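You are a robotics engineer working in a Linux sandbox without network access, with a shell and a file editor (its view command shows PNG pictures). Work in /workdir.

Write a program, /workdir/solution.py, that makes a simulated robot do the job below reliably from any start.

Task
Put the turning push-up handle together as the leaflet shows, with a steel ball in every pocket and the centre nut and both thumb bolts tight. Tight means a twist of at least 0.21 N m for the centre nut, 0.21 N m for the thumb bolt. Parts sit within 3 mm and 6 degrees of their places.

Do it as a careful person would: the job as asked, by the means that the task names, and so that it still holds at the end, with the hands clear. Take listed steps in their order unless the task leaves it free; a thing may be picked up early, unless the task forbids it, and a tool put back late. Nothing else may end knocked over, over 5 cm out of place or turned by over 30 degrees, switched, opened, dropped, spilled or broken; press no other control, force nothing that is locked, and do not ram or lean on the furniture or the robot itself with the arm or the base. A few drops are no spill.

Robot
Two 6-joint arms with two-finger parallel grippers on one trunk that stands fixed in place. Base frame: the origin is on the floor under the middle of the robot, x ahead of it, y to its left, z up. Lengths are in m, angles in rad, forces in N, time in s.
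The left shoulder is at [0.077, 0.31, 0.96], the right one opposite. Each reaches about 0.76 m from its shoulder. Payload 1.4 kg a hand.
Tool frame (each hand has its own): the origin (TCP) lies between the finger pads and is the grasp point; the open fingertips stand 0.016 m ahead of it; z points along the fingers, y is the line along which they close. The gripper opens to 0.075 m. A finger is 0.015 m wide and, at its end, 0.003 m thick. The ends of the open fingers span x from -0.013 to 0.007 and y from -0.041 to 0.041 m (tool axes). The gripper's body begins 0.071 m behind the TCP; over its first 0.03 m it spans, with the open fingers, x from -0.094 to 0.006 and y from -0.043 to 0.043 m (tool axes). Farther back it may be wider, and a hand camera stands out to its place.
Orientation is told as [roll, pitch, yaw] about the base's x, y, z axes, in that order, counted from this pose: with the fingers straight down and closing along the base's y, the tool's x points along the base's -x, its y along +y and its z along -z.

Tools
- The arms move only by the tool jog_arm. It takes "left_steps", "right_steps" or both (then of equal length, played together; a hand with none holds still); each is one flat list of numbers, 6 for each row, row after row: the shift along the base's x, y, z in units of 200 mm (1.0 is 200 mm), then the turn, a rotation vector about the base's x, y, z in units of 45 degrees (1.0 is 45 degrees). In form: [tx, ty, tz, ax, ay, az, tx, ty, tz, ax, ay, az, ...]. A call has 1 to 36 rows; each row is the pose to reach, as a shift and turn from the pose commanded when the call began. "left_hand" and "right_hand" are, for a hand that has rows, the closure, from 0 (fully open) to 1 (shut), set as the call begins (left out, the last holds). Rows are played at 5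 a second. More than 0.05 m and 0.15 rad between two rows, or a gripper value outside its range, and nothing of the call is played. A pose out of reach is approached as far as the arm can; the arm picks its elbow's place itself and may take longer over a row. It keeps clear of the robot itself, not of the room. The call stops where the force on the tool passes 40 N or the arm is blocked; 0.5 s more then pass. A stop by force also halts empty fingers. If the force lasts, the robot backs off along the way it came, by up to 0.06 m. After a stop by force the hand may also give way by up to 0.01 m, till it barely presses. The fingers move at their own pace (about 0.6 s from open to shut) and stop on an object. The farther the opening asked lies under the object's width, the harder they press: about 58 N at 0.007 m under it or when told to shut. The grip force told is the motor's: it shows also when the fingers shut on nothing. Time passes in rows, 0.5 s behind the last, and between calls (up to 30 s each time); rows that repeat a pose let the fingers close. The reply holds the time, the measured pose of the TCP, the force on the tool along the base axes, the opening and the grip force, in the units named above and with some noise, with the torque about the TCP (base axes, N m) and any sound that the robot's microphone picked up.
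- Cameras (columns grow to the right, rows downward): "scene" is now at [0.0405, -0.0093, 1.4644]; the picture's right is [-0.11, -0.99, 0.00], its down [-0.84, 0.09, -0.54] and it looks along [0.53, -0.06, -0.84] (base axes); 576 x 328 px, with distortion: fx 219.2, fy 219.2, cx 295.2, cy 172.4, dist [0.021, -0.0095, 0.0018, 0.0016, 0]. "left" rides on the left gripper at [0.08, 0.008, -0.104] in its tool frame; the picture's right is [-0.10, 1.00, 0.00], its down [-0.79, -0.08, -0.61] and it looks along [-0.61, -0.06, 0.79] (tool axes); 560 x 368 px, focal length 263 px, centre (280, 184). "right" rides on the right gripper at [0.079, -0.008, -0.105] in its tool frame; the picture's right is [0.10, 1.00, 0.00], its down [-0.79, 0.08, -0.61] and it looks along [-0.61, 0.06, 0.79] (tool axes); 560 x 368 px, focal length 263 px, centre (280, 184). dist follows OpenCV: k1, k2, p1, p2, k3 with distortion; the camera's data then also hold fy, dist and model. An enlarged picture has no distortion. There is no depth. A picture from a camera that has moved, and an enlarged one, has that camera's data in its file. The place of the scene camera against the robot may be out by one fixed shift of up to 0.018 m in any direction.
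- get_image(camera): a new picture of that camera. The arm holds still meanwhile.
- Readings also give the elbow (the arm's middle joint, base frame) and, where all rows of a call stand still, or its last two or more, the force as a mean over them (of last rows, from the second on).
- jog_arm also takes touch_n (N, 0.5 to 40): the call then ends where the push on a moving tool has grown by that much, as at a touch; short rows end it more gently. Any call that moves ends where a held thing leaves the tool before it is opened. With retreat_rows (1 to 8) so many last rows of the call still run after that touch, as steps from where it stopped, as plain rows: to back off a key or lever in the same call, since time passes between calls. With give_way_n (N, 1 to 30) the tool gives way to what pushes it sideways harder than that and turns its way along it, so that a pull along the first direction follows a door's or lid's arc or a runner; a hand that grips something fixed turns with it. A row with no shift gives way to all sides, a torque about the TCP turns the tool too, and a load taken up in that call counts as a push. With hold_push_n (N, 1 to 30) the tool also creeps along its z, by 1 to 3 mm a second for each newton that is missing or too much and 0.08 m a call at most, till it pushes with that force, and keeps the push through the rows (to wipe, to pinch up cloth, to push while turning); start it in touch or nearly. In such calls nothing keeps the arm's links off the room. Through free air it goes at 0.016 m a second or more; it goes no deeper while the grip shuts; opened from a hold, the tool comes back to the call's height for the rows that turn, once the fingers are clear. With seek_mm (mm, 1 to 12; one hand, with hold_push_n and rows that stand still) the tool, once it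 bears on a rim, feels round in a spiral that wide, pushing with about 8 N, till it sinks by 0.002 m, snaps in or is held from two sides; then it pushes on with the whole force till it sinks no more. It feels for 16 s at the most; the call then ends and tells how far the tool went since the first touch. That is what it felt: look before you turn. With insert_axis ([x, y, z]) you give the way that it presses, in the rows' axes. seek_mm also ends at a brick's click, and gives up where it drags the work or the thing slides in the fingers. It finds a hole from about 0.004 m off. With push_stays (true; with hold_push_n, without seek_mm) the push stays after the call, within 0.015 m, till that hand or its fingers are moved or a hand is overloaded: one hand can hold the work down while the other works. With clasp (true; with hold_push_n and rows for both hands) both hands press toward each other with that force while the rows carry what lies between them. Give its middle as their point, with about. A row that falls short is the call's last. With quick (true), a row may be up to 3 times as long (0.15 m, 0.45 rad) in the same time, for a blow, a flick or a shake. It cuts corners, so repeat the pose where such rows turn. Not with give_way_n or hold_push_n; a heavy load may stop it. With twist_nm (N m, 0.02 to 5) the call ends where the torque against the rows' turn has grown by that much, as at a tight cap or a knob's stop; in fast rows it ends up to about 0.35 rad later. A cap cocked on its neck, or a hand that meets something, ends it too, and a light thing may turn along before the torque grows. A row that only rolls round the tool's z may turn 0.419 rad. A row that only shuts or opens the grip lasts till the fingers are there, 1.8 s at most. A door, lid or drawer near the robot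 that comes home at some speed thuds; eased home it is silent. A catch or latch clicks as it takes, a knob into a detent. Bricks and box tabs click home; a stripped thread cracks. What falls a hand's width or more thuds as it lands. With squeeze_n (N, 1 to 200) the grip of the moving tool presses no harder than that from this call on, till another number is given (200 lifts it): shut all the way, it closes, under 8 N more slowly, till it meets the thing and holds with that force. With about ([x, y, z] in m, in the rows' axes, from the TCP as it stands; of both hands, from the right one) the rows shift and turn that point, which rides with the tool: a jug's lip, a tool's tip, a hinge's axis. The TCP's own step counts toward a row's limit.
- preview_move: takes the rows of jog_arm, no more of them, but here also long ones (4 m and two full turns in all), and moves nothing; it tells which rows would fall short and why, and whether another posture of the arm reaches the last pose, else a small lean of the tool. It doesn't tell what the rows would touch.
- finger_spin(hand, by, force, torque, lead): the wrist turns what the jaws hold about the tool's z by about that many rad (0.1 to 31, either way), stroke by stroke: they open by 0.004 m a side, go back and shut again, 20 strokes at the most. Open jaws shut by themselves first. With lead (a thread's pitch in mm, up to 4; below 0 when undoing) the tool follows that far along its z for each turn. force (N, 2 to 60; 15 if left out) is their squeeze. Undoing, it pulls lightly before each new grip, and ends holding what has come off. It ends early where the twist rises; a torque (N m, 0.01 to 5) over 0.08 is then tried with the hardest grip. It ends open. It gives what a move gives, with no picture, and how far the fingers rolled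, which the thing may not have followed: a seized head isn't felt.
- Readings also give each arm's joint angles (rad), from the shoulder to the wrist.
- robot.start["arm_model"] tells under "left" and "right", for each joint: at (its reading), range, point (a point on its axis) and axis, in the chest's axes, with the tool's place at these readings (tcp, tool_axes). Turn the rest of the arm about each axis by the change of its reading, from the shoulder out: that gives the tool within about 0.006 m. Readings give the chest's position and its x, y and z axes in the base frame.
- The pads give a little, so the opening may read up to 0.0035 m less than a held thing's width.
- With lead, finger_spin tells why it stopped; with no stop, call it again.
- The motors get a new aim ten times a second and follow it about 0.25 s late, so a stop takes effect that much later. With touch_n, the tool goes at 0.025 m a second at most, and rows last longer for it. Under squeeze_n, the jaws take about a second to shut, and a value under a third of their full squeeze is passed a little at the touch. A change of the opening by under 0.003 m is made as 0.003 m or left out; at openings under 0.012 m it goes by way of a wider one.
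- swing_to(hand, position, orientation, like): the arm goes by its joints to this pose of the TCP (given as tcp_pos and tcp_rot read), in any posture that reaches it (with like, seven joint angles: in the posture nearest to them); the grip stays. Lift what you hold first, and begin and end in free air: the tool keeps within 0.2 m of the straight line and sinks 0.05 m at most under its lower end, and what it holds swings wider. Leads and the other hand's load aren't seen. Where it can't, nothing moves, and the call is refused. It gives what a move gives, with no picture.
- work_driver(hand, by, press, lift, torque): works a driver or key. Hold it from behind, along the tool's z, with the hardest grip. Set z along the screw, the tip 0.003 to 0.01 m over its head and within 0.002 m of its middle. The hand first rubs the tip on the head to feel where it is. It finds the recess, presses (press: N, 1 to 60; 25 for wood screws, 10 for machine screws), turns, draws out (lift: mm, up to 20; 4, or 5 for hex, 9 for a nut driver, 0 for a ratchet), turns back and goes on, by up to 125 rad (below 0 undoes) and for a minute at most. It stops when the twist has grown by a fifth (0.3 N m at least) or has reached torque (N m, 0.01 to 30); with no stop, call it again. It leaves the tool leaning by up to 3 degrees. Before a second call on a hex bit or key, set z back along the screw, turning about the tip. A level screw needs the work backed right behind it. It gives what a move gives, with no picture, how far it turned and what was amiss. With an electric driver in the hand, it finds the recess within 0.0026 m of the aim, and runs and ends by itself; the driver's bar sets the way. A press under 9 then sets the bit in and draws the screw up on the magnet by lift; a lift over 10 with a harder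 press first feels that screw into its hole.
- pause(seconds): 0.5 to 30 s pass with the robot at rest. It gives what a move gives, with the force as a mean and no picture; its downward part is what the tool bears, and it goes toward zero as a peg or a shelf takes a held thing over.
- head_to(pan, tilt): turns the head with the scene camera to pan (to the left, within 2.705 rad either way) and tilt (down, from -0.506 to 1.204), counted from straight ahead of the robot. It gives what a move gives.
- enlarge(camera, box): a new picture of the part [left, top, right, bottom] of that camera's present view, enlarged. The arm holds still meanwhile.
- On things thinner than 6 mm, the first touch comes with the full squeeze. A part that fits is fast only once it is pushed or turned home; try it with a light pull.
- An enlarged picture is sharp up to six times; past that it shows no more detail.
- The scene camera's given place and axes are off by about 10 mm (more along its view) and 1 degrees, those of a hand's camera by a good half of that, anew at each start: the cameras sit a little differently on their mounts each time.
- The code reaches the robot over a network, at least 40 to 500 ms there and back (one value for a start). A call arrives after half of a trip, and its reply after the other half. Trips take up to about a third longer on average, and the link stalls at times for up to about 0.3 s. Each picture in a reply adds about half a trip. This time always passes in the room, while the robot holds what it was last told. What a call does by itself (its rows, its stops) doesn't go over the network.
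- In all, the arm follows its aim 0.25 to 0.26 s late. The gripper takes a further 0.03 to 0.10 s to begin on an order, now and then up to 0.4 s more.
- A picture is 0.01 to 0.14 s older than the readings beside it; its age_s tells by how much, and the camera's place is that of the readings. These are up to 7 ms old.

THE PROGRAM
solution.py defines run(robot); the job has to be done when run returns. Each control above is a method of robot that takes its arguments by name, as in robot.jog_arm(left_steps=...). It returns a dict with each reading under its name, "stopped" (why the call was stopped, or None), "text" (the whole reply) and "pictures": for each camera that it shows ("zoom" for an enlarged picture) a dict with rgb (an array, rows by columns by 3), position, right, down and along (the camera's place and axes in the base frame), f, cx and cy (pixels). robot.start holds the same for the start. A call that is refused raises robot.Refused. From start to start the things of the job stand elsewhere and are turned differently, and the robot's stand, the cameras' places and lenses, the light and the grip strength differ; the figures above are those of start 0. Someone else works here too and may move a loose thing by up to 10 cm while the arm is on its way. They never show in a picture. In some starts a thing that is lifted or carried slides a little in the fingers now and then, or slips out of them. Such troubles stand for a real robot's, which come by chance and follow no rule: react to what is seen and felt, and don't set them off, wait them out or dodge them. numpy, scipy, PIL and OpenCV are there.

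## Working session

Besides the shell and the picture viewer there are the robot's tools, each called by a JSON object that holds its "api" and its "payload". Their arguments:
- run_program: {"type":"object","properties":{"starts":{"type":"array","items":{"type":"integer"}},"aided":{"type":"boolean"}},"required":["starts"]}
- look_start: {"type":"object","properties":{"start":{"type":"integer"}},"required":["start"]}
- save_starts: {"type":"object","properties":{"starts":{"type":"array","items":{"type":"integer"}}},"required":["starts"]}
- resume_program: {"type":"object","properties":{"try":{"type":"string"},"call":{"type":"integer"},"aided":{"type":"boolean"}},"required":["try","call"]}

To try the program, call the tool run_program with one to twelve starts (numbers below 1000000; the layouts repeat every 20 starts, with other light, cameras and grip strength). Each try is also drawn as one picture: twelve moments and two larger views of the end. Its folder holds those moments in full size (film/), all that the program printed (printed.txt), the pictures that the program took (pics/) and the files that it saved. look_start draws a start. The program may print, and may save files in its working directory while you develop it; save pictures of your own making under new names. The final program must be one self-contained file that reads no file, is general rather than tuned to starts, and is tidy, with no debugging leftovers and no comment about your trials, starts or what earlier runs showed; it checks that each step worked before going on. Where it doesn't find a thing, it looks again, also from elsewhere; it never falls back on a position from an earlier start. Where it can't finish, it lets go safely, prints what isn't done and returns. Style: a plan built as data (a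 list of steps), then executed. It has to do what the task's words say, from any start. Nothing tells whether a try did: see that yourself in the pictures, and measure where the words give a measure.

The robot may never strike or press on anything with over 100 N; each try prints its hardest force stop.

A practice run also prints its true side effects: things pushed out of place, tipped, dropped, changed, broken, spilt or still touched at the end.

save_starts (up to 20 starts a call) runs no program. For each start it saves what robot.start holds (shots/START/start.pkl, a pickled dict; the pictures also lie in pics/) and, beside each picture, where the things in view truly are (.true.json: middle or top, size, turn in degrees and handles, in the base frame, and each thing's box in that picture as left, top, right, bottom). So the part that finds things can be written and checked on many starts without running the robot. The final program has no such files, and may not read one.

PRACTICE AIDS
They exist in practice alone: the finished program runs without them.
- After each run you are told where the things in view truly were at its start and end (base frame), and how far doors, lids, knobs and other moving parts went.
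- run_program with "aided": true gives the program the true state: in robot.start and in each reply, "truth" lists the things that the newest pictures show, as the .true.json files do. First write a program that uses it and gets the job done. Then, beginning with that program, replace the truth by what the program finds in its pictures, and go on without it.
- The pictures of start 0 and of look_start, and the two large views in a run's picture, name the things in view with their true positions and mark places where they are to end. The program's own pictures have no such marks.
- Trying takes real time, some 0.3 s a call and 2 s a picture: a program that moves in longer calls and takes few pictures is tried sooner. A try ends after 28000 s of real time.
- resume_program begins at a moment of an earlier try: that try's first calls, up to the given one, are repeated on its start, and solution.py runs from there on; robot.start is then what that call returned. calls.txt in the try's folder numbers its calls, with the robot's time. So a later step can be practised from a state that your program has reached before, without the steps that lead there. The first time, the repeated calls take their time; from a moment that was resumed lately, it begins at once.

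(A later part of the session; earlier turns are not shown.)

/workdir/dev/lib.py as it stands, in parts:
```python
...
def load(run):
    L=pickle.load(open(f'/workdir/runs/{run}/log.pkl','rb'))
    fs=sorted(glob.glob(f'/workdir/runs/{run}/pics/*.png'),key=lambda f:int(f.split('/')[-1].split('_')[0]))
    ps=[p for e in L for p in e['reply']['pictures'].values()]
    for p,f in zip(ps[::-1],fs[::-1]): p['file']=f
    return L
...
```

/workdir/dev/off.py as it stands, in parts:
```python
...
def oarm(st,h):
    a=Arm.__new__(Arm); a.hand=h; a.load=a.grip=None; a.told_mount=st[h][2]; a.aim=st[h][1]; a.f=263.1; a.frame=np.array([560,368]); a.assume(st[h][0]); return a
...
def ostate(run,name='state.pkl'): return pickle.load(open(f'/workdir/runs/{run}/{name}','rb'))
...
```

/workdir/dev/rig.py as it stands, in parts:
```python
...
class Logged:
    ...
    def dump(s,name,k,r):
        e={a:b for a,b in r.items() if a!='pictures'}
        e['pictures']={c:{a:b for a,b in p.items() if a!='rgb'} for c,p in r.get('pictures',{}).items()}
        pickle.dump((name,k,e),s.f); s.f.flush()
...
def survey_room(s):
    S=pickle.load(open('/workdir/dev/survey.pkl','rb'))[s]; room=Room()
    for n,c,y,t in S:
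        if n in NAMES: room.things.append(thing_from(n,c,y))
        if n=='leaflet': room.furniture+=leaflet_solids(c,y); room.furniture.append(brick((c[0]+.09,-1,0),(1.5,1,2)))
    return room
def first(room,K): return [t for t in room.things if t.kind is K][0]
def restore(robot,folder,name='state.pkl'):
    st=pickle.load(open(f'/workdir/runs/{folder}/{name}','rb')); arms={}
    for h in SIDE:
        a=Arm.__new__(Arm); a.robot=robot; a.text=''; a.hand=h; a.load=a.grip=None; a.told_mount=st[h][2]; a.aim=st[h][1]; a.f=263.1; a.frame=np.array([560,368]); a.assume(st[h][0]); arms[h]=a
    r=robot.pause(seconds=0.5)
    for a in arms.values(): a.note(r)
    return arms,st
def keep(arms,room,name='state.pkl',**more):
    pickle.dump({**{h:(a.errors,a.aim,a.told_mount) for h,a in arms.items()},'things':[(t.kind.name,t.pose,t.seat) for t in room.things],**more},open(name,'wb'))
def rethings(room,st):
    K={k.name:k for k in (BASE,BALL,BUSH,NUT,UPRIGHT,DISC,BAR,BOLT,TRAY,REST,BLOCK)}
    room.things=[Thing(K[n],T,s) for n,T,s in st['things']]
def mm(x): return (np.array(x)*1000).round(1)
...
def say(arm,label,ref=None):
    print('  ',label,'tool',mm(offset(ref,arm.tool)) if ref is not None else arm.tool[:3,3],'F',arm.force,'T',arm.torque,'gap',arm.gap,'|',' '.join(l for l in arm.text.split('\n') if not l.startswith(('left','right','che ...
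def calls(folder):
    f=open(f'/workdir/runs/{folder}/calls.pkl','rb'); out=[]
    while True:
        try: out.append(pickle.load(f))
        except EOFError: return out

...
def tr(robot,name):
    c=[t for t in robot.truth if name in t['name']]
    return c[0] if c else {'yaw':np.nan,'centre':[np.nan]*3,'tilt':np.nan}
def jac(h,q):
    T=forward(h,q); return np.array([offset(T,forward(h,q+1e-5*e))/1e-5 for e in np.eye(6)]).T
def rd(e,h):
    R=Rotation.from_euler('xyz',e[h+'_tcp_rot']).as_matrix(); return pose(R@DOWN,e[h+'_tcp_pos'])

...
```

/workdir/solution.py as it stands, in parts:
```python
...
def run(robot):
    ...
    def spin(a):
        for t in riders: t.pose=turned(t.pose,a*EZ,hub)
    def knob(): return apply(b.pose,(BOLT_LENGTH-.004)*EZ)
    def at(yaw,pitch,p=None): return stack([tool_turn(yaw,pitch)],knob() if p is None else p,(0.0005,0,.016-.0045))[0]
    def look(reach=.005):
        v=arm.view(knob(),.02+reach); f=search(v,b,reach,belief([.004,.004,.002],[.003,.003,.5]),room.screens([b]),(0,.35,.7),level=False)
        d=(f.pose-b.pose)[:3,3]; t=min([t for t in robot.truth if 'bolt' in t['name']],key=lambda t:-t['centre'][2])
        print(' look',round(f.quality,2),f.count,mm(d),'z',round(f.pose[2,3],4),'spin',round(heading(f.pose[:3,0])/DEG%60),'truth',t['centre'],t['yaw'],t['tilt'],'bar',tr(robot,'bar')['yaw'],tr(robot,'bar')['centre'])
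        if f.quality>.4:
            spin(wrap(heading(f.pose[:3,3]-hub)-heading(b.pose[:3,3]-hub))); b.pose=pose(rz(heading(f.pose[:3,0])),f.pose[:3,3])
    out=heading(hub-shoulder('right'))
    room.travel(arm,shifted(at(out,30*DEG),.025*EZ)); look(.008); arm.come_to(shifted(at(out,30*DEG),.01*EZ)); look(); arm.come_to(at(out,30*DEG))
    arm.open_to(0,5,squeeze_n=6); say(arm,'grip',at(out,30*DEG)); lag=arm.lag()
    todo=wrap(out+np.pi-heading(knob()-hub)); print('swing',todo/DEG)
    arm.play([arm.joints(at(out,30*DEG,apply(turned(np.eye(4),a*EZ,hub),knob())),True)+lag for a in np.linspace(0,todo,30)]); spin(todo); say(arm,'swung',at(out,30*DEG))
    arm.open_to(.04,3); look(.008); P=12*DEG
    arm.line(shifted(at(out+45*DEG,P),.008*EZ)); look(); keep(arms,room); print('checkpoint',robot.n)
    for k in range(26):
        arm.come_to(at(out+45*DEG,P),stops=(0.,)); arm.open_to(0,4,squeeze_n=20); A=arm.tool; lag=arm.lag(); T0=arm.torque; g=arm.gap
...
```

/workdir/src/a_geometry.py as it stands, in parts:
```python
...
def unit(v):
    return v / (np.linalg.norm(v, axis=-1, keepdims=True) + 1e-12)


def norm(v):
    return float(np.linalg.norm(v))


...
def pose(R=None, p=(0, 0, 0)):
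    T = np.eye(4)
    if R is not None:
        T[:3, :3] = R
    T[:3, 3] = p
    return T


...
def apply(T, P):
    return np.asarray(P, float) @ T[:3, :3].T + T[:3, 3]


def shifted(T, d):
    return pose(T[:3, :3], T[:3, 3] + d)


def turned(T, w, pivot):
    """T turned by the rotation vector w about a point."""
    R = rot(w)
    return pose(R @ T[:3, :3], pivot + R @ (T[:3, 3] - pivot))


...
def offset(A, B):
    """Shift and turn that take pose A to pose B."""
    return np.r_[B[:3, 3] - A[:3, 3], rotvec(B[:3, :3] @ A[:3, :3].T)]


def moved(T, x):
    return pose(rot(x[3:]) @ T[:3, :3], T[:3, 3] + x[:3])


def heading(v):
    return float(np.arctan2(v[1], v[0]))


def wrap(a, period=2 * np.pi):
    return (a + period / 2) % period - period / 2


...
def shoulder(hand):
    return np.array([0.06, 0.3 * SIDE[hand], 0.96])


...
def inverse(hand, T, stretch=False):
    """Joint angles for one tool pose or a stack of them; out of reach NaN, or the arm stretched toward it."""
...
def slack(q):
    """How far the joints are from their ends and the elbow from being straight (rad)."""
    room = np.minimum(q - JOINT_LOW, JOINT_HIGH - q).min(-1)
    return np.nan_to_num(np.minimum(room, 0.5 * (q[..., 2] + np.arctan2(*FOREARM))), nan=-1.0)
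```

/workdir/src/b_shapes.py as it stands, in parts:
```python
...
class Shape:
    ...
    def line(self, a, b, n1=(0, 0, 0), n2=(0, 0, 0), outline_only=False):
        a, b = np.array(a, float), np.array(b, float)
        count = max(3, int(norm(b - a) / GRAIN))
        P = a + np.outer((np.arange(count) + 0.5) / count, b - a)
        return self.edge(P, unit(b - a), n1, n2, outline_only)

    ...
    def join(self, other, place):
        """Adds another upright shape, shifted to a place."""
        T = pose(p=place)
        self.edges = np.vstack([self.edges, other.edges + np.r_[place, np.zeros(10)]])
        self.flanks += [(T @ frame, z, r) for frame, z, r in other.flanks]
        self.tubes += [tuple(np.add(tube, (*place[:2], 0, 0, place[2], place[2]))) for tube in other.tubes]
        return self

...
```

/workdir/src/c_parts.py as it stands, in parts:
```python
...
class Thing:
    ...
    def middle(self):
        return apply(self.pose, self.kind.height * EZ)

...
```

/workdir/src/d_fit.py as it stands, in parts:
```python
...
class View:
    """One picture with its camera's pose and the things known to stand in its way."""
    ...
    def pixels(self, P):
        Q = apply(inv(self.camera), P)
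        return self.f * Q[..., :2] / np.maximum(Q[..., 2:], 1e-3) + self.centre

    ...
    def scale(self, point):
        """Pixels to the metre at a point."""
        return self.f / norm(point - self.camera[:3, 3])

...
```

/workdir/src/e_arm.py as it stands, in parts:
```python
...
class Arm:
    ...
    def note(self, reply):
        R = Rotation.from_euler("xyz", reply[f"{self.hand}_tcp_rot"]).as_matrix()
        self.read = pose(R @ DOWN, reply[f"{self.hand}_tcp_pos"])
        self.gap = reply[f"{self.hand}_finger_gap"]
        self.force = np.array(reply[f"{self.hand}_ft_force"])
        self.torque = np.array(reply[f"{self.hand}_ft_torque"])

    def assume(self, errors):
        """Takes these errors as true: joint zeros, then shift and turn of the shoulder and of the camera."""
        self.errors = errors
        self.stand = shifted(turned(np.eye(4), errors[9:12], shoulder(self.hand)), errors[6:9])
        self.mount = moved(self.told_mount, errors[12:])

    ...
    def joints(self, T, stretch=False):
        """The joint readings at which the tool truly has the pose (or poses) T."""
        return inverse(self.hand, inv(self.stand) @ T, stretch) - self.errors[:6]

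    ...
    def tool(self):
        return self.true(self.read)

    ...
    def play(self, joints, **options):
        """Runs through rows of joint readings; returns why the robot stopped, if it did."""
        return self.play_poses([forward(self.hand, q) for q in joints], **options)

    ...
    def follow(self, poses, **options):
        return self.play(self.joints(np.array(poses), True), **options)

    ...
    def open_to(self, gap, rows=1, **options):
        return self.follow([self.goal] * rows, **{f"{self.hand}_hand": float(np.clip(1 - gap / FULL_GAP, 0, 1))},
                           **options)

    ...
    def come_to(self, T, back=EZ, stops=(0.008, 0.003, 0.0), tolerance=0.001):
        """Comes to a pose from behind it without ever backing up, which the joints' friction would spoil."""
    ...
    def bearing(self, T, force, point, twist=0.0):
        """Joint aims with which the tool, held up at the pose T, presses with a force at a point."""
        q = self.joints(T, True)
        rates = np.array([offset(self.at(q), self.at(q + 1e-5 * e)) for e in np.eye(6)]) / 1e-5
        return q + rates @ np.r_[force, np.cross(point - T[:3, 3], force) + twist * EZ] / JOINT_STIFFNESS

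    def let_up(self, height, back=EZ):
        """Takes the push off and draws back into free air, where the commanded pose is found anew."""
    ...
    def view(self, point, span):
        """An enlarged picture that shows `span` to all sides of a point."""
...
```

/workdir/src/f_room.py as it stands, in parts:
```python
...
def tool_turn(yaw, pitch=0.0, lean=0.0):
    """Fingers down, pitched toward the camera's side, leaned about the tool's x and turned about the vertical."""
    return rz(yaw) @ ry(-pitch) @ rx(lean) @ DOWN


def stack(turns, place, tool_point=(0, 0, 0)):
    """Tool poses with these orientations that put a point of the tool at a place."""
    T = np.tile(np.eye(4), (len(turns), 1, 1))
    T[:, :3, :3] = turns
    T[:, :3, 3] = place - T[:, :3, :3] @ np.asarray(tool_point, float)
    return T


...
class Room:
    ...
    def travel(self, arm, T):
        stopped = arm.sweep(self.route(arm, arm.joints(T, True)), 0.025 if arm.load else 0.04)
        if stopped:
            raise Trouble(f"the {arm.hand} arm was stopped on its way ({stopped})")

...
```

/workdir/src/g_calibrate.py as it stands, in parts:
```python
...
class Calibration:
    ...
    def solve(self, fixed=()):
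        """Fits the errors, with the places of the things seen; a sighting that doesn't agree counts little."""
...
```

```bash
cd /workdir; cat > dev/t25.py <<'E'
exec(open('/workdir/dev/off.py').read())
st=ostate('036_start10'); a=oarm(st,'right'); a.assume(np.zeros(18))
for z,nm in((.871,'bolt'),(.79,'nut')):
  print(nm)
  for span in (60,90,120):
    row=[]
    for p in (0,12,20,25,30,35,40):
        ok=[d for d in np.arange(.25,.7,.005) if (slack(a.joints(stack([tool_turn(y*DEG,p*DEG) for y in np.linspace(-span/2,span/2,7)],(.06+d,-.3,z),(0.0005,0,.0115))))>.07).all()]
        row.append(f'{p}:{min(ok):.2f}-{max(ok):.3f}')
    print(' ',span,' '.join(row))
S=pickle.load(open('dev/survey.pkl','rb'))
for s in S:
    c=[c for n,c,y,t in S[s] if 'base' in n][0]; f=lambda k:[[round(norm(np.array(c[:2])-shoulder(h)[:2]),2) for h in SIDE] for n,c,y,t in S[s] if k in n]
    print(s,np.round(c[:2],2),'base',f('base'),'disc',f('disc'),'bar',f('grip bar'),'nut',f('nut'),'bush',f('bush'))
E
python dev/t25.py
```

```text
bolt
  60 0:0.25-0.455 12:0.25-0.510 20:0.25-0.545 25:0.25-0.565 30:0.25-0.585 35:0.25-0.605 40:0.25-0.625
  90 0:0.25-0.455 12:0.25-0.510 20:0.25-0.535 25:0.25-0.555 30:0.25-0.570 35:0.25-0.585 40:0.25-0.600
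  120 0:0.25-0.455 12:0.25-0.510 20:0.25-0.525 25:0.25-0.540 30:0.25-0.550 35:0.25-0.560 40:0.25-0.570
nut
  60 0:0.25-0.480 12:0.25-0.535 20:0.25-0.565 25:0.25-0.585 30:0.25-0.605 35:0.25-0.620 40:0.25-0.640
  90 0:0.25-0.480 12:0.25-0.530 20:0.25-0.555 25:0.25-0.570 30:0.25-0.590 35:0.25-0.605 40:0.25-0.620
  120 0:0.25-0.480 12:0.25-0.530 20:0.25-0.545 25:0.25-0.560 30:0.25-0.570 35:0.25-0.580 40:0.25-0.585
0 [ 0.5  -0.06] base [[0.56, 0.5]] disc [[0.69, 0.33]] bar [[0.9, 0.63]] nut [[0.49, 0.71]] bush [[0.5, 0.76]]
1 [0.47 0.02] base [[0.5, 0.52]] disc [[0.92, 0.56]] bar [[0.77, 0.6]] nut [[0.32, 0.73]] bush [[0.45, 0.76]]
2 [0.46 0.06] base [[0.46, 0.53]] disc [[0.57, 0.4]] bar [[0.7, 0.53]] nut [[0.47, 0.73]] bush [[0.57, 0.65]]
3 [0.37 0.13] base [[0.35, 0.53]] disc [[0.45, 0.32]] bar [[0.56, 0.47]] nut [[0.32, 0.64]] bush [[0.16, 0.68]]
4 [0.46 0.07] base [[0.46, 0.54]] disc [[0.55, 0.35]] bar [[0.66, 0.62]] nut [[0.37, 0.77]] bush [[0.38, 0.43]]
5 [0.48 0.12] base [[0.45, 0.6]] disc [[0.55, 0.38]] bar [[0.63, 0.56]] nut [[0.42, 0.83]] bush [[0.31, 0.58]]
6 [ 0.5  -0.08] base [[0.58, 0.49]] disc [[0.83, 0.39]] bar [[0.93, 0.64]] nut [[0.52, 0.7]] bush [[0.37, 0.48]]
7 [0.42 0.12] base [[0.4, 0.55]] disc [[0.48, 0.34]] bar [[0.7, 0.56]] nut [[0.4, 0.86]] bush [[0.25, 0.53]]
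8 [0.53 0.12] base [[0.5, 0.63]] disc [[0.52, 0.41]] bar [[0.82, 0.64]] nut [[0.44, 0.87]] bush [[0.36, 0.57]]
9 [ 0.48 -0.1 ] base [[0.58, 0.46]] disc [[0.71, 0.35]] bar [[0.77, 0.51]] nut [[0.48, 0.57]] bush [[0.34, 0.62]]
10 [ 0.48 -0.02] base [[0.53, 0.5]] disc [[0.65, 0.32]] bar [[0.82, 0.59]] nut [[0.49, 0.33]] bush [[0.48, 0.59]]
11 [0.53 0.07] base [[0.52, 0.6]] disc [[0.65, 0.44]] bar [] nut [[0.53, 0.83]] bush [[0.51, 0.85]]
12 [ 0.45 -0.06] base [[0.53, 0.46]] disc [[0.66, 0.39]] bar [[0.78, 0.4]] nut [[0.39, 0.41]] bush [[0.36, 0.7]]
13 [0.47 0.04] base [[0.49, 0.54]] disc [[0.65, 0.42]] bar [[0.85, 0.63]] nut [[0.42, 0.84]] bush [[0.48, 0.79]]
14 [0.44 0.12] base [[0.42, 0.57]] disc [[0.54, 0.43]] bar [[0.66, 0.63]] nut [[0.43, 0.72]] bush [[0.38, 0.8]]
15 [0.5  0.04] base [[0.51, 0.55]] disc [[0.59, 0.39]] bar [[0.71, 0.7]] nut [[0.39, 0.84]] bush [[0.34, 0.57]]
16 [ 0.47 -0.04] base [[0.53, 0.49]] disc [[0.67, 0.37]] bar [] nut [[0.4, 0.71]] bush [[0.5, 0.68]]
17 [ 0.46 -0.06] base [[0.54, 0.47]] disc [[0.69, 0.39]] bar [[0.81, 0.36]] nut [[0.46, 0.77]] bush [[0.47, 0.31]]
18 [0.52 0.07] base [[0.51, 0.59]] disc [[0.57, 0.41]] bar [[0.83, 0.58]] nut [[0.36, 0.75]] bush [[0.47, 0.73]]
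19 [0.48 0.08] base [[0.48, 0.56]] disc [[0.62, 0.34]] bar [[0.84, 0.6]] nut [[0.32, 0.48]] bush [[0.67, 0.61]]
```

```bash
cd /workdir; python - <<'E'
s=open('solution.py').read()
s=s[:s.index("    out=heading(hub")].replace("spin(wrap(heading(f.pose[:3,3]-hub)-heading(b.pose[:3,3]-hub))); ","")
s+="""    out=heading(knob()-shoulder('right')); P=30*DEG; S=30
    arm.open_to(.04); room.travel(arm,shifted(at(out+S*DEG,P),.025*EZ)); look(.008); arm.come_to(shifted(at(out+S*DEG,P),.006*EZ)); look()
    for k in range(45):
        arm.come_to(at(out+S*DEG,P),stops=(0.,)); arm.open_to(0,4,squeeze_n=20); A=arm.tool; lag=arm.lag(); T0=arm.torque; g=arm.gap
        s=arm.play([arm.bearing(at(out+a*DEG,P),-1.5*EZ,knob())+lag for a in np.linspace(S,-S,9)[1:]],twist_nm=.15)
        say(arm,f'{k} turned {offset(A,arm.tool)[5]/DEG:.0f} T0 {T0[2]} g {g}',at(out-S*DEG,P))
        if s or g<.02: break
        arm.open_to(.04,2); arm.play([arm.joints(shifted(at(out+a*DEG,P),.005*EZ))+lag*0 for a in np.linspace(-S,S,9)[1:]])
        if k%2: look()
    keep(arms,room); print('calls',robot.n)
"""
open('solution.py','w').write(s)
E
```

```text
(no output)
```

{"api": "resume_program", "payload": {"try": "037_start10", "call": 563, "aided": true}}

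```text
start 10: the program ran to its end; ended at 1285 s after 158 calls; force stops 0; side effects: push bolt is still touched; picture: runs/039_start10/film.png
truly, at the start (base frame, m): handle base middle [0.48, -0.025, 0.767], turned -90.0 degrees; steel ball middle [0.29, 0.172, 0.748], turned 173.0 degrees; steel ball middle [0.336, 0.04, 0.748], turned 17.0 degrees; steel ball middle [0.391, 0.312, 0.748], turned 170.0 degrees; steel ball middle [0.477, 0.204, 0.748], turned -116.0 degrees; steel ball middle [0.346, 0.172, 0.756], turned -14.0 degrees; steel ball middle [0.305, -0.012, 0.748], turned 50.0 degrees; bronze bush middle [0.494, 0.101, 0.753], turned -49.0 degrees; turning disc middle [0.377, -0.262, 0.753], turned 4.0 degrees; grip bar middle [0.653, -0.262, 0.756], turned 82.0 degrees; upright middle [0.344, 0.285, 0.77], turned -175.0 degrees; upright middle [0.48, 0.252, 0.77], turned 96.0 degrees; centre nut middle [0.332, -0.107, 0.748], turned 3.0 degrees; thumb bolt middle [0.607, -0.155, 0.749], turned 20.0 degrees; thumb bolt middle [0.552, -0.341, 0.749], turned -86.0 degrees; leaflet middle [0.654, 0.115, 0.882], turned -90.0 degrees
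truly, at the end (base frame, m): handle base middle [0.484, -0.022, 0.767], turned -93.0 degrees; turning disc middle [0.485, -0.022, 0.781], turned 28.0 degrees; grip bar middle [0.484, -0.021, 0.848], turned 27.0 degrees; upright middle [0.533, 0.004, 0.815], turned 145.0 degrees; upright middle [0.435, -0.047, 0.815], turned 127.0 degrees; centre nut middle [0.484, -0.022, 0.786], turned 35.0 degrees; thumb bolt middle [0.607, -0.155, 0.749], turned 20.0 degrees; thumb bolt middle [0.534, 0.004, 0.826], turned -112.0 degrees; leaflet middle [0.654, 0.115, 0.882], turned -90.0 degrees; pencil middle [0.37, 0.7, 0.964], turned -100.0 degrees
.828] -94.0 0 bar 29.0 [0.484, -0.022, 0.848]
   12 turned -59 T0 0.04 g 0.0277 tool [-2.7  0.7 -2.1  4.  21.7 16.2] F [-4.9 -3.   0.2] T [-0.07 -0.02  0.03] gap 0.0277 | 
   13 turned -59 T0 0.0 g 0.0281 tool [-2.6  0.7 -5.3  2.3 21.6 15.2] F [-7.7 -6.9 -0.2] T [ 0.02 -0.13  0.18] gap 0.0281 | 
 look 0.7 200 [ 0.4 -0.6 -0.4] z 0.7823 spin 28 truth [0.533, 0.005, 0.828] 147.0 0 bar 28.0 [0.484, -0.022, 0.848]
   14 turned -60 T0 -0.04 g 0.0277 tool [ 0.2  0.3 -0.6  6.4 10.7 11.4] F [-3.9 -2.2  1.7] T [-0.08 -0.01  0.04] gap 0.0281 | 
   15 turned -60 T0 0.02 g 0.0281 tool [-0.2  1.5 -3.9  0.3  9.3  7. ] F [-2.7 -2.9 -0.8] T [ 0.04 -0.07  0.08] gap 0.0277 | 
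 look 0.69 196 [ 0.2 -0.5 -0.4] z 0.7819 spin 28 truth [0.533, 0.004, 0.827] 27.0 0 bar 27.0 [0.485, -0.022, 0.848]
   16 turned -60 T0 -0.04 g 0.0281 tool [-1.   1.1 -1.9  6.  14.6  5.3] F [-2.4 -1.8 -1.1] T [-0.06 -0.06  0.03] gap 0.0281 | 
   17 turned -60 T0 -0.03 g 0.0281 tool [-2.6  0.7 -2.5  4.1 19.6 12.2] F [-2.9 -2.1  0.8] T [-0.01 -0.06  0.07] gap 0.0281 | 
 look 0.66 193 [-0.  -0.2 -0.3] z 0.7816 spin 29 truth [0.533, 0.004, 0.827] -93.0 0 bar 27.0 [0.485, -0.022, 0.848]
   18 turned -60 T0 0.03 g 0.0277 tool [-0.2  0.1 -0.7  6.2 14.7 11.3] F [-7.4 -5.5  0.4] T [ 0.01 -0.13  0.1 ] gap 0.0281 | 
   19 turned -60 T0 -0.01 g 0.0281 tool [-1.4  1.3 -1.3  4.1 20.6 12.2] F [-5.5 -3.7  0.7] T [-0.02 -0.09  0.06] gap 0.0281 | 
 look 0.72 195 [ 0.3  0.1 -0.2] z 0.7814 spin 29 truth [0.534, 0.004, 0.827] 148.0 0 bar 27.0 [0.485, -0.022, 0.848]
   20 turned -60 T0 -0.01 g 0.0281 tool [-0.8  1.  -1.6  7.  14.7  8.8] F [-7.5 -5.7 -0.3] T [ 0.   -0.12  0.1 ] gap 0.0281 | 
   21 turned -59 T0 0.0 g 0.0281 tool [-2.3  2.2 -3.   0.8 16.4 12.3] F [6.9 5.6 3.2] T [-0.03  0.07  0.09] gap 0.0281 | 
 look 0.7 193 [ 0.2 -0.7 -0.3] z 0.7811 spin 30 truth [0.534, 0.003, 0.826] 28.0 0 bar 27.0 [0.483, -0.021, 0.848]
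   22 turned -59 T0 0.0 g 0.0281 tool [-1.2  0.7 -2.5  7.  16.8 11.8] F [1.6 1.9 0.2] T [-0.01 -0.04  0.07] gap 0.0281 | 
   23 turned -60 T0 0.02 g 0.0281 tool [-0.7  0.6 -1.   6.4 10.7  9.4] F [-2.2 -1.4 -0.1] T [-0.06 -0.06  0.11] gap 0.0281 | 
 look 0.76 182 [ 0.7 -0.1 -0.7] z 0.7804 spin 29 truth [0.534, 0.003, 0.826] -91.0 0 bar 26.0 [0.484, -0.021, 0.848]
   24 turned -22 T0 0.0 g 0.0281 tool [  0.8  -1.   -0.5   4.8   1.8 676.2] F [1.2 0.3 0.3] T [-0.05 -0.08 -0.04] gap 0.0281 | stopped in row 4 (right hand): the torque grew by the amount asked; the commanded pose is now the measured one
calls 158
```

```bash
cd /workdir; cat runs/039_start10/printed.txt | cut -c1-150 | awk 'NR<14 || NR%5==0' | head -30
```

```text
 look 0.73 145 [-1.7  3.2  1.3] z 0.7858 spin 22 truth [0.531, 0.008, 0.83] -99.0 0 bar 32.0 [0.483, -0.021, 0.848]
 look 0.7 220 [-0.6 -0.1 -0.3] z 0.7854 spin 25 truth [0.531, 0.008, 0.83] -99.0 0 bar 32.0 [0.483, -0.021, 0.848]
   0 turned -60 T0 0.06 g 0.0277 tool [-0.8  0.2 -2.3  3.9 15.4  5.3] F [-4.  -3.7  0.1] T [-0.02 -0.09  0.07] gap 0.0277 | 
   1 turned -59 T0 0.01 g 0.0277 tool [-0.9  0.9 -3.7  2.2 18.4 13.2] F [ 6.   4.1 -0.2] T [0.15 0.07 0.08] gap 0.0277 | 
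 look 0.67 215 [ 1.6 -2.4 -1.3] z 0.7841 spin 23 truth [0.531, 0.008, 0.83] 142.0 0 bar 31.0 [0.483, -0.022, 0.848]
   2 turned -59 T0 -0.03 g 0.0277 tool [-3.5  1.9 -4.2  6.  26.7 10.5] F [-7.  -4.7  0.4] T [ 0.17 -0.08  0.1 ] gap 0.0277 | 
   3 turned -60 T0 -0.04 g 0.0274 tool [ 0.   0.4 -0.2  2.5 15.5 11.3] F [-6.3 -5.3  0. ] T [ 0.05 -0.16  0.08] gap 0.0274 | 
 look 0.73 213 [ 0.3 -0.3  0.1] z 0.7842 spin 29 truth [0.531, 0.007, 0.829] 22.0 0 bar 31.0 [0.483, -0.022, 0.848]
   4 turned -59 T0 -0.02 g 0.0277 tool [-0.3  0.2 -0.7  4.4 16.7 19.3] F [1.3 1.4 0.7] T [-0.06 -0.01  0.  ] gap 0.0277 | 
   5 turned -59 T0 0.0 g 0.0277 tool [-1.5  0.  -2.2  2.  24.5 13.1] F [6.1 6.1 3.2] T [0.01 0.14 0.08] gap 0.0277 | 
 look 0.69 210 [ 0.4 -0.6 -0.7] z 0.7835 spin 25 truth [0.531, 0.007, 0.829] -96.0 0 bar 30.0 [0.483, -0.022, 0.848]
   6 turned -60 T0 -0.02 g 0.0277 tool [-3.   2.  -4.5  6.4 19.6  8.7] F [-5.1 -4.3  0.4] T [ 0.07 -0.08  0.13] gap 0.0277 | 
   7 turned -59 T0 -0.05 g 0.0277 tool [-0.9  0.9 -2.   3.9 21.6 10.2] F [-3.7 -2.9  0.4] T [ 0.   -0.13  0.08] gap 0.0277 | 
   8 turned -59 T0 -0.03 g 0.0277 tool [-1.6  1.9 -1.3  4.3 15.7 17.3] F [-3.  -3.3  1.6] T [-0.01  0.02  0.09] gap 0.0277 | 
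 look 0.69 204 [ 0.1 -0.2 -0.2] z 0.7827 spin 27 truth [0.532, 0.005, 0.828] -94.0 0 bar 29.0 [0.484, -0.022, 0.848]
   15 turned -60 T0 0.02 g 0.0281 tool [-0.2  1.5 -3.9  0.3  9.3  7. ] F [-2.7 -2.9 -0.8] T [ 0.04 -0.07  0.08] gap 0.0277 | 
   18 turned -60 T0 0.03 g 0.0277 tool [-0.2  0.1 -0.7  6.2 14.7 11.3] F [-7.4 -5.5  0.4] T [ 0.01 -0.13  0.1 ] gap 0.0281 | 
 look 0.7 193 [ 0.2 -0.7 -0.3] z 0.7811 spin 30 truth [0.534, 0.003, 0.826] 28.0 0 bar 27.0 [0.483, -0.021, 0.848]
calls 158
```

```bash
cd /workdir; cat > solution.py <<'E'
exec(open('/workdir/dev/rig.py').read())
def wrench(arm,point):
    q=inverse(arm.hand,arm.read,True); rates=np.array([offset(arm.at(q),arm.at(q+1e-5*e)) for e in np.eye(6)])/1e-5
    w=np.linalg.solve(rates,JOINT_STIFFNESS*arm.lag()); return w[:3],w[3:]-np.cross(point-arm.tool[:3,3],w[:3])
def run(robot):
    robot=Logged(robot); room=survey_room(10)
    arms,st=restore(robot,'039_start10'); rethings(room,st); base=first(room,BASE); bar=first(room,BAR)
    arm=arms['right']; b=[t for t in room.things if t.kind is BOLT and t.middle[0]<.58][0]; hub=bar.pose[:3,3]*(1,1,0)
    def knob(): return apply(b.pose,(BOLT_LENGTH-.004)*EZ)
    def at(yaw,pitch,p=None): return stack([tool_turn(yaw,pitch)],knob() if p is None else p,(0.0005,0,.016-.0045))[0]
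    def tru():
        arm.view(knob(),.12); t=min([t for t in robot.truth if 'bolt' in t['name']],key=lambda t:-t['centre'][2])
        return f"bolt-bar {wrap(t['yaw']-tr(robot,'bar')['yaw'],360):.0f} bar {tr(robot,'bar')['yaw']} {tr(robot,'bar')['centre']} base {tr(robot,'base')['yaw']} tilt {t['tilt']}"
    out=heading(knob()-shoulder('right')); P=30*DEG; y0=heading(arm.tool[:3,1])-np.pi/2; y0+=60*DEG*(wrap(y0-out)<0); print('y0',wrap(y0-out)/DEG)
    arm.open_to(.04,3); arm.line(shifted(at(y0,P),.005*EZ)); arm.come_to(at(y0,P),stops=(0.,)); arm.open_to(0,4,squeeze_n=200); lag=arm.lag(); B=arm.tool; T0=arm.torque
    p=knob(); tang=np.cross(EZ,unit((p-hub)*(1,1,0))); tau=0
    for k in range(26):
        T=turned(B,-k*2.5*DEG*EZ,p); arm.play([arm.bearing(T,-8*EZ*min(1,(k+1)/2)+tau/.055*tang*.8,p,-tau)+lag*0]*3)
        F,M=wrench(arm,p); tau=max(0,min(-M[2],tau+.05))*.5+tau*.5
        print(k,'off',mm(offset(T,arm.tool))[:3],'turn',round(offset(B,arm.tool)[5]/DEG,1),'Mz',round(M[2],2),'Ft',round(F@tang,1),'Fz',round(F[2],1),'Tz',arm.torque[2],'gap',arm.gap,tru(),'CRACK' if 'crack' in arm.text else '')
        if -M[2]>.85: break
    arm.follow([arm.tool]*3); arm.open_to(.04,3); arm.let_up(.03); print(tru())
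E
```

```text
(no output)
```

{"api": "resume_program", "payload": {"try": "039_start10", "call": 721, "aided": true}}

```text
start 10: the program crashed; ended at 1311 s after 30 calls; force stops 0; side effects: push bolt is still touched; picture: runs/040_start10/film.png
truly, at the start (base frame, m): handle base middle [0.48, -0.025, 0.767], turned -90.0 degrees; steel ball middle [0.29, 0.172, 0.748], turned 173.0 degrees; steel ball middle [0.336, 0.04, 0.748], turned 17.0 degrees; steel ball middle [0.391, 0.312, 0.748], turned 170.0 degrees; steel ball middle [0.477, 0.204, 0.748], turned -116.0 degrees; steel ball middle [0.346, 0.172, 0.756], turned -14.0 degrees; steel ball middle [0.305, -0.012, 0.748], turned 50.0 degrees; bronze bush middle [0.494, 0.101, 0.753], turned -49.0 degrees; turning disc middle [0.377, -0.262, 0.753], turned 4.0 degrees; grip bar middle [0.653, -0.262, 0.756], turned 82.0 degrees; upright middle [0.344, 0.285, 0.77], turned -175.0 degrees; upright middle [0.48, 0.252, 0.77], turned 96.0 degrees; centre nut middle [0.332, -0.107, 0.748], turned 3.0 degrees; thumb bolt middle [0.607, -0.155, 0.749], turned 20.0 degrees; thumb bolt middle [0.552, -0.341, 0.749], turned -86.0 degrees; leaflet middle [0.654, 0.115, 0.882], turned -90.0 degrees
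truly, at the end (base frame, m): handle base middle [0.484, -0.022, 0.767], turned -93.0 degrees; turning disc middle [0.484, -0.021, 0.781], turned 23.0 degrees; grip bar middle [0.483, -0.02, 0.848], turned 22.0 degrees; upright middle [0.534, 0.001, 0.815], turned 140.0 degrees; upright middle [0.432, -0.041, 0.816], turned 122.0 degrees; centre nut middle [0.484, -0.022, 0.786], turned 35.0 degrees; thumb bolt middle [0.607, -0.155, 0.749], turned 20.0 degrees; thumb bolt middle [0.535, 0.0, 0.826], turned -138.0 degrees; leaflet middle [0.654, 0.115, 0.882], turned -90.0 degrees; pencil middle [0.37, 0.7, 0.964], turned -100.0 degrees
.1  1.4 -2.8] turn -5.4 Mz -0.5 Ft 1.2 Fz -8.6 Tz 0.18 gap 0.0274 bolt-bar -144 bar 26.0 [0.484, -0.021, 0.848] base -93.0 tilt 0 
4 off [-2.3  2.  -2.9] turn -7.9 Mz -0.46 Ft 1.2 Fz -8.7 Tz 0.24 gap 0.0274 bolt-bar -146 bar 25.0 [0.484, -0.021, 0.848] base -93.0 tilt 0 
5 off [-2.4  2.2 -2.9] turn -10.4 Mz -0.46 Ft 1.6 Fz -8.4 Tz 0.22 gap 0.0274 bolt-bar -148 bar 25.0 [0.484, -0.021, 0.848] base -93.0 tilt 0 
6 off [-2.7  2.2 -2.9] turn -12.7 Mz -0.55 Ft 2.6 Fz -7.4 Tz 0.26 gap 0.0274 bolt-bar -151 bar 25.0 [0.484, -0.02, 0.848] base -93.0 tilt 0 
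7 off [-2.7  2.1 -2.9] turn -15.0 Mz -0.67 Ft 3.5 Fz -6.9 Tz 0.31 gap 0.0274 bolt-bar -153 bar 25.0 [0.484, -0.02, 0.848] base -93.0 tilt 0 
8 off [-2.8  2.2 -3. ] turn -17.8 Mz -0.5 Ft 2.5 Fz -8.8 Tz 0.28 gap 0.0274 bolt-bar -155 bar 24.0 [0.484, -0.02, 0.848] base -93.0 tilt 0 
9 off [-2.8  2.  -2.8] turn -20.1 Mz -0.73 Ft 4.4 Fz -6.7 Tz 0.34 gap 0.0274 bolt-bar -157 bar 24.0 [0.484, -0.02, 0.848] base -93.0 tilt 0 
10 off [-2.9  1.8 -2.9] turn -23.0 Mz -0.42 Ft 2.9 Fz -9.4 Tz 0.32 gap 0.0274 bolt-bar -159 bar 23.0 [0.484, -0.02, 0.848] base -93.0 tilt 0 
11 off [-3.   1.6 -2.9] turn -25.4 Mz -0.86 Ft 5.7 Fz -6.0 Tz 0.43 gap 0.0274 bolt-bar -160 bar 22.0 [0.483, -0.02, 0.848] base -93.0 tilt 0 
Traceback (most recent call last):
  File "solution.py", line 22, in run
    arm.follow([arm.tool]*3); arm.open_to(.04,3); arm.let_up(.03); print(tru())
    ~~~~~~~~~~^^^^^^^^^^^^^^
  File "/workdir/src/e_arm.py", line 92, in follow
    return self.play(self.joints(np.array(poses), True), **options)
           ~~~~~~~~~^^^^^^^^^^^^^^^^^^^^^^^^^^^^^^^^^^^^^^^^^^^^^^^
  File "/workdir/src/e_arm.py", line 67, in play
    return self.play_poses([forward(self.hand, q) for q in joints], **options)
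           ~~~~~~~~~~~~~~~^^^^^^^^^^^^^^^^^^^^^^^^^^^^^^^^^^^^^^^^^^^^^^^^^^^^
  File "/workdir/src/e_arm.py", line 73, in play_poses
    reply = self.robot.jog_arm(**{f"{self.hand}_steps": np.ravel(steps).round(6).tolist()}, **options)
  File "<string>", line 15, in call
Refused: row 1 steps farther than a row can; nothing moved
```

```bash
cd /workdir; head -5 runs/040_start10/printed.txt | cut -c1-170; python - <<'E'
exec(open('/workdir/dev/off.py').read())
C=calls('040_start10'); aim=ostate('039_start10')['right'][1]; h='right'
for n,k,e in C[1:]:
    if n=='jog_arm':
        aim=moved(aim,np.array(k[h+'_steps'][-6:])*np.repeat((.2,np.pi/4),3)); R=rd(e,h); q=inverse(h,R,True); lag=inverse(h,aim,True)-q
        tau=-jac(h,q).T@np.r_[e[h+'_ft_force'],e[h+'_ft_torque']]
        print((lag/DEG).round(1),tau.round(2),e[h+'_ft_force'],e[h+'_ft_torque'])
E
```

```text
y0 9.20085726220922
0 off [-0.8  0.4 -1.7] turn 0.2 Mz -0.08 Ft -0.3 Fz -4.4 Tz 0.0 gap 0.0274 bolt-bar -138 bar 26.0 [0.484, -0.021, 0.848] base -93.0 tilt 0 
1 off [-2.   1.1 -2.9] turn -0.8 Mz -0.39 Ft -0.3 Fz -9.4 Tz 0.09 gap 0.0274 bolt-bar -139 bar 26.0 [0.484, -0.021, 0.848] base -93.0 tilt 0 
2 off [-2.   1.4 -3. ] turn -3.2 Mz -0.43 Ft -0.0 Fz -9.8 Tz 0.18 gap 0.0274 bolt-bar -142 bar 26.0 [0.484, -0.021, 0.848] base -93.0 tilt 0 
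3 off [-2.1  1.4 -2.8] turn -5.4 Mz -0.5 Ft 1.2 Fz -8.6 Tz 0.18 gap 0.0274 bolt-bar -144 bar 26.0 [0.484, -0.021, 0.848] base -93.0 tilt 0 
[ 0.  -0.  -0.1  0.  -0.1 -0.3] [ 0.03  0.76  0.5   0.14 -0.    0.05] [0.1, 0.1, 1.4] [0.01, 0.02, -0.05]
[ 0.  -0.4  0.1 -0.2 -0.1 -0.3] [ 0.   -1.05 -1.19 -0.71 -0.04  0.07] [-2.4, -1.5, -1.7] [0.1, -0.04, -0.02]
[-0.  -0.7  0.5 -0.7 -0.1 -0.4] [ 0.04 -0.58 -0.9  -0.66 -0.02 -0.02] [-2.2, -1.6, -0.7] [0.03, 0.0, 0.05]
[-0.  -0.7  0.5 -0.7 -0.2 -0.4] [-0.14  0.36  0.29  0.13 -0.02  0.02] [0.1, 0.4, 0.6] [-0.01, -0.02, -0.02]
[-0.   1.3  1.1  1.8 -0.4 -0.1] [ 0.37  1.98  1.28  0.35  0.13 -0.05] [0.6, -0.4, 3.7] [-0.06, 0.01, 0.0]
[ 0.   2.6  2.3  3.4 -0.6 -1.7] [ 0.3   4.53  3.25  1.14  0.01 -0.11] [2.2, 0.6, 8.2] [-0.01, 0.07, 0.09]
[ 0.2  2.5  2.4  3.3 -0.5 -1.9] [ 0.63  4.39  2.71  0.71  0.19 -0.27] [0.5, -1.4, 8.0] [-0.01, -0.13, 0.18]
[ 0.4  2.7  2.1  3.5 -0.4 -2.4] [-0.31  4.68  3.02  0.85 -0.01 -0.23] [0.2, 0.4, 8.6] [-0.12, -0.1, 0.18]
[ 0.5  2.7  2.1  3.4  0.1 -2.5] [ 0.46  4.78  2.99  0.79  0.19 -0.33] [0.6, -1.1, 8.8] [-0.08, -0.11, 0.24]
[ 0.5  2.7  2.   3.4  0.5 -2.7] [ 0.48  4.4   2.73  0.67  0.18 -0.29] [0.6, -1.1, 8.2] [-0.08, -0.04, 0.22]
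[ 0.7  2.8  1.8  3.5  0.7 -3.1] [ 0.53  3.83  2.2   0.39  0.2  -0.34] [0.0, -1.7, 7.3] [-0.09, -0.03, 0.26]
[ 0.8  2.9  1.6  3.5  0.9 -3.6] [ 1.17  4.28  2.94  0.92  0.45 -0.46] [2.7, -1.4, 7.9] [-0.18, -0.01, 0.31]
[ 0.9  2.7  2.   3.   1.5 -3.5] [ 1.    3.03  1.23 -0.2   0.38 -0.41] [-1.6, -3.8, 6.0] [-0.04, -0.13, 0.28]
[ 1.1  2.9  1.5  3.3  1.7 -3.8] [ 1.69  3.78  2.09  0.28  0.6  -0.52] [1.0, -3.7, 7.3] [-0.12, -0.03, 0.34]
[ 1.2  2.6  2.1  2.6  2.3 -3.7] [ 1.7   4.22  2.05  0.05  0.61 -0.5 ] [-0.4, -4.6, 8.2] [-0.05, -0.09, 0.32]
[ 1.4  3.   1.3  3.   2.6 -4.1] [ 1.81  3.36  1.62  0.    0.6  -0.6 ] [0.3, -4.6, 6.6] [-0.06, -0.05, 0.43]
```

```bash
cd /workdir; cat > solution.py <<'E'
exec(open('/workdir/dev/rig.py').read())
def run(robot):
    arms={h:Arm(robot,h) for h in SIDE}
    for h,a in arms.items(): a.line(pose(DOWN,(.2,.42*SIDE[h],1.04)),.03)
    robot.head_to(pan=0.0,tilt=1.0)
    r=robot.get_image(camera='scene'); out=[r['pictures']['scene']]; v=View(out[0]); truth={}
    def tile(p,span):
        c=v.pixels(np.array(p)); zoom=np.clip(v.size[0]/2/(v.scale(np.array(p))*span),1,6); size=v.size/zoom
        corner=np.clip(c-size/2,0,v.size-size); r=robot.enlarge(camera='scene',box=np.r_[corner,corner+size].round(2).tolist()); out.append(r['pictures']['zoom'])
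        for t in r.get('truth') or []: truth[(t['name'],tuple(np.round(t.get('centre',t.get('top',(0,0,0))),2)))]=t
    tile((.52,0,.8),.75)
    for x in (.30,.49,.68):
        for y in (.45,.15,-.15,-.45): tile((x,y,.75),.22)
    pickle.dump((out,list(truth.values())),open('scene.pkl','wb'))
E
```

```text
(no output)
```

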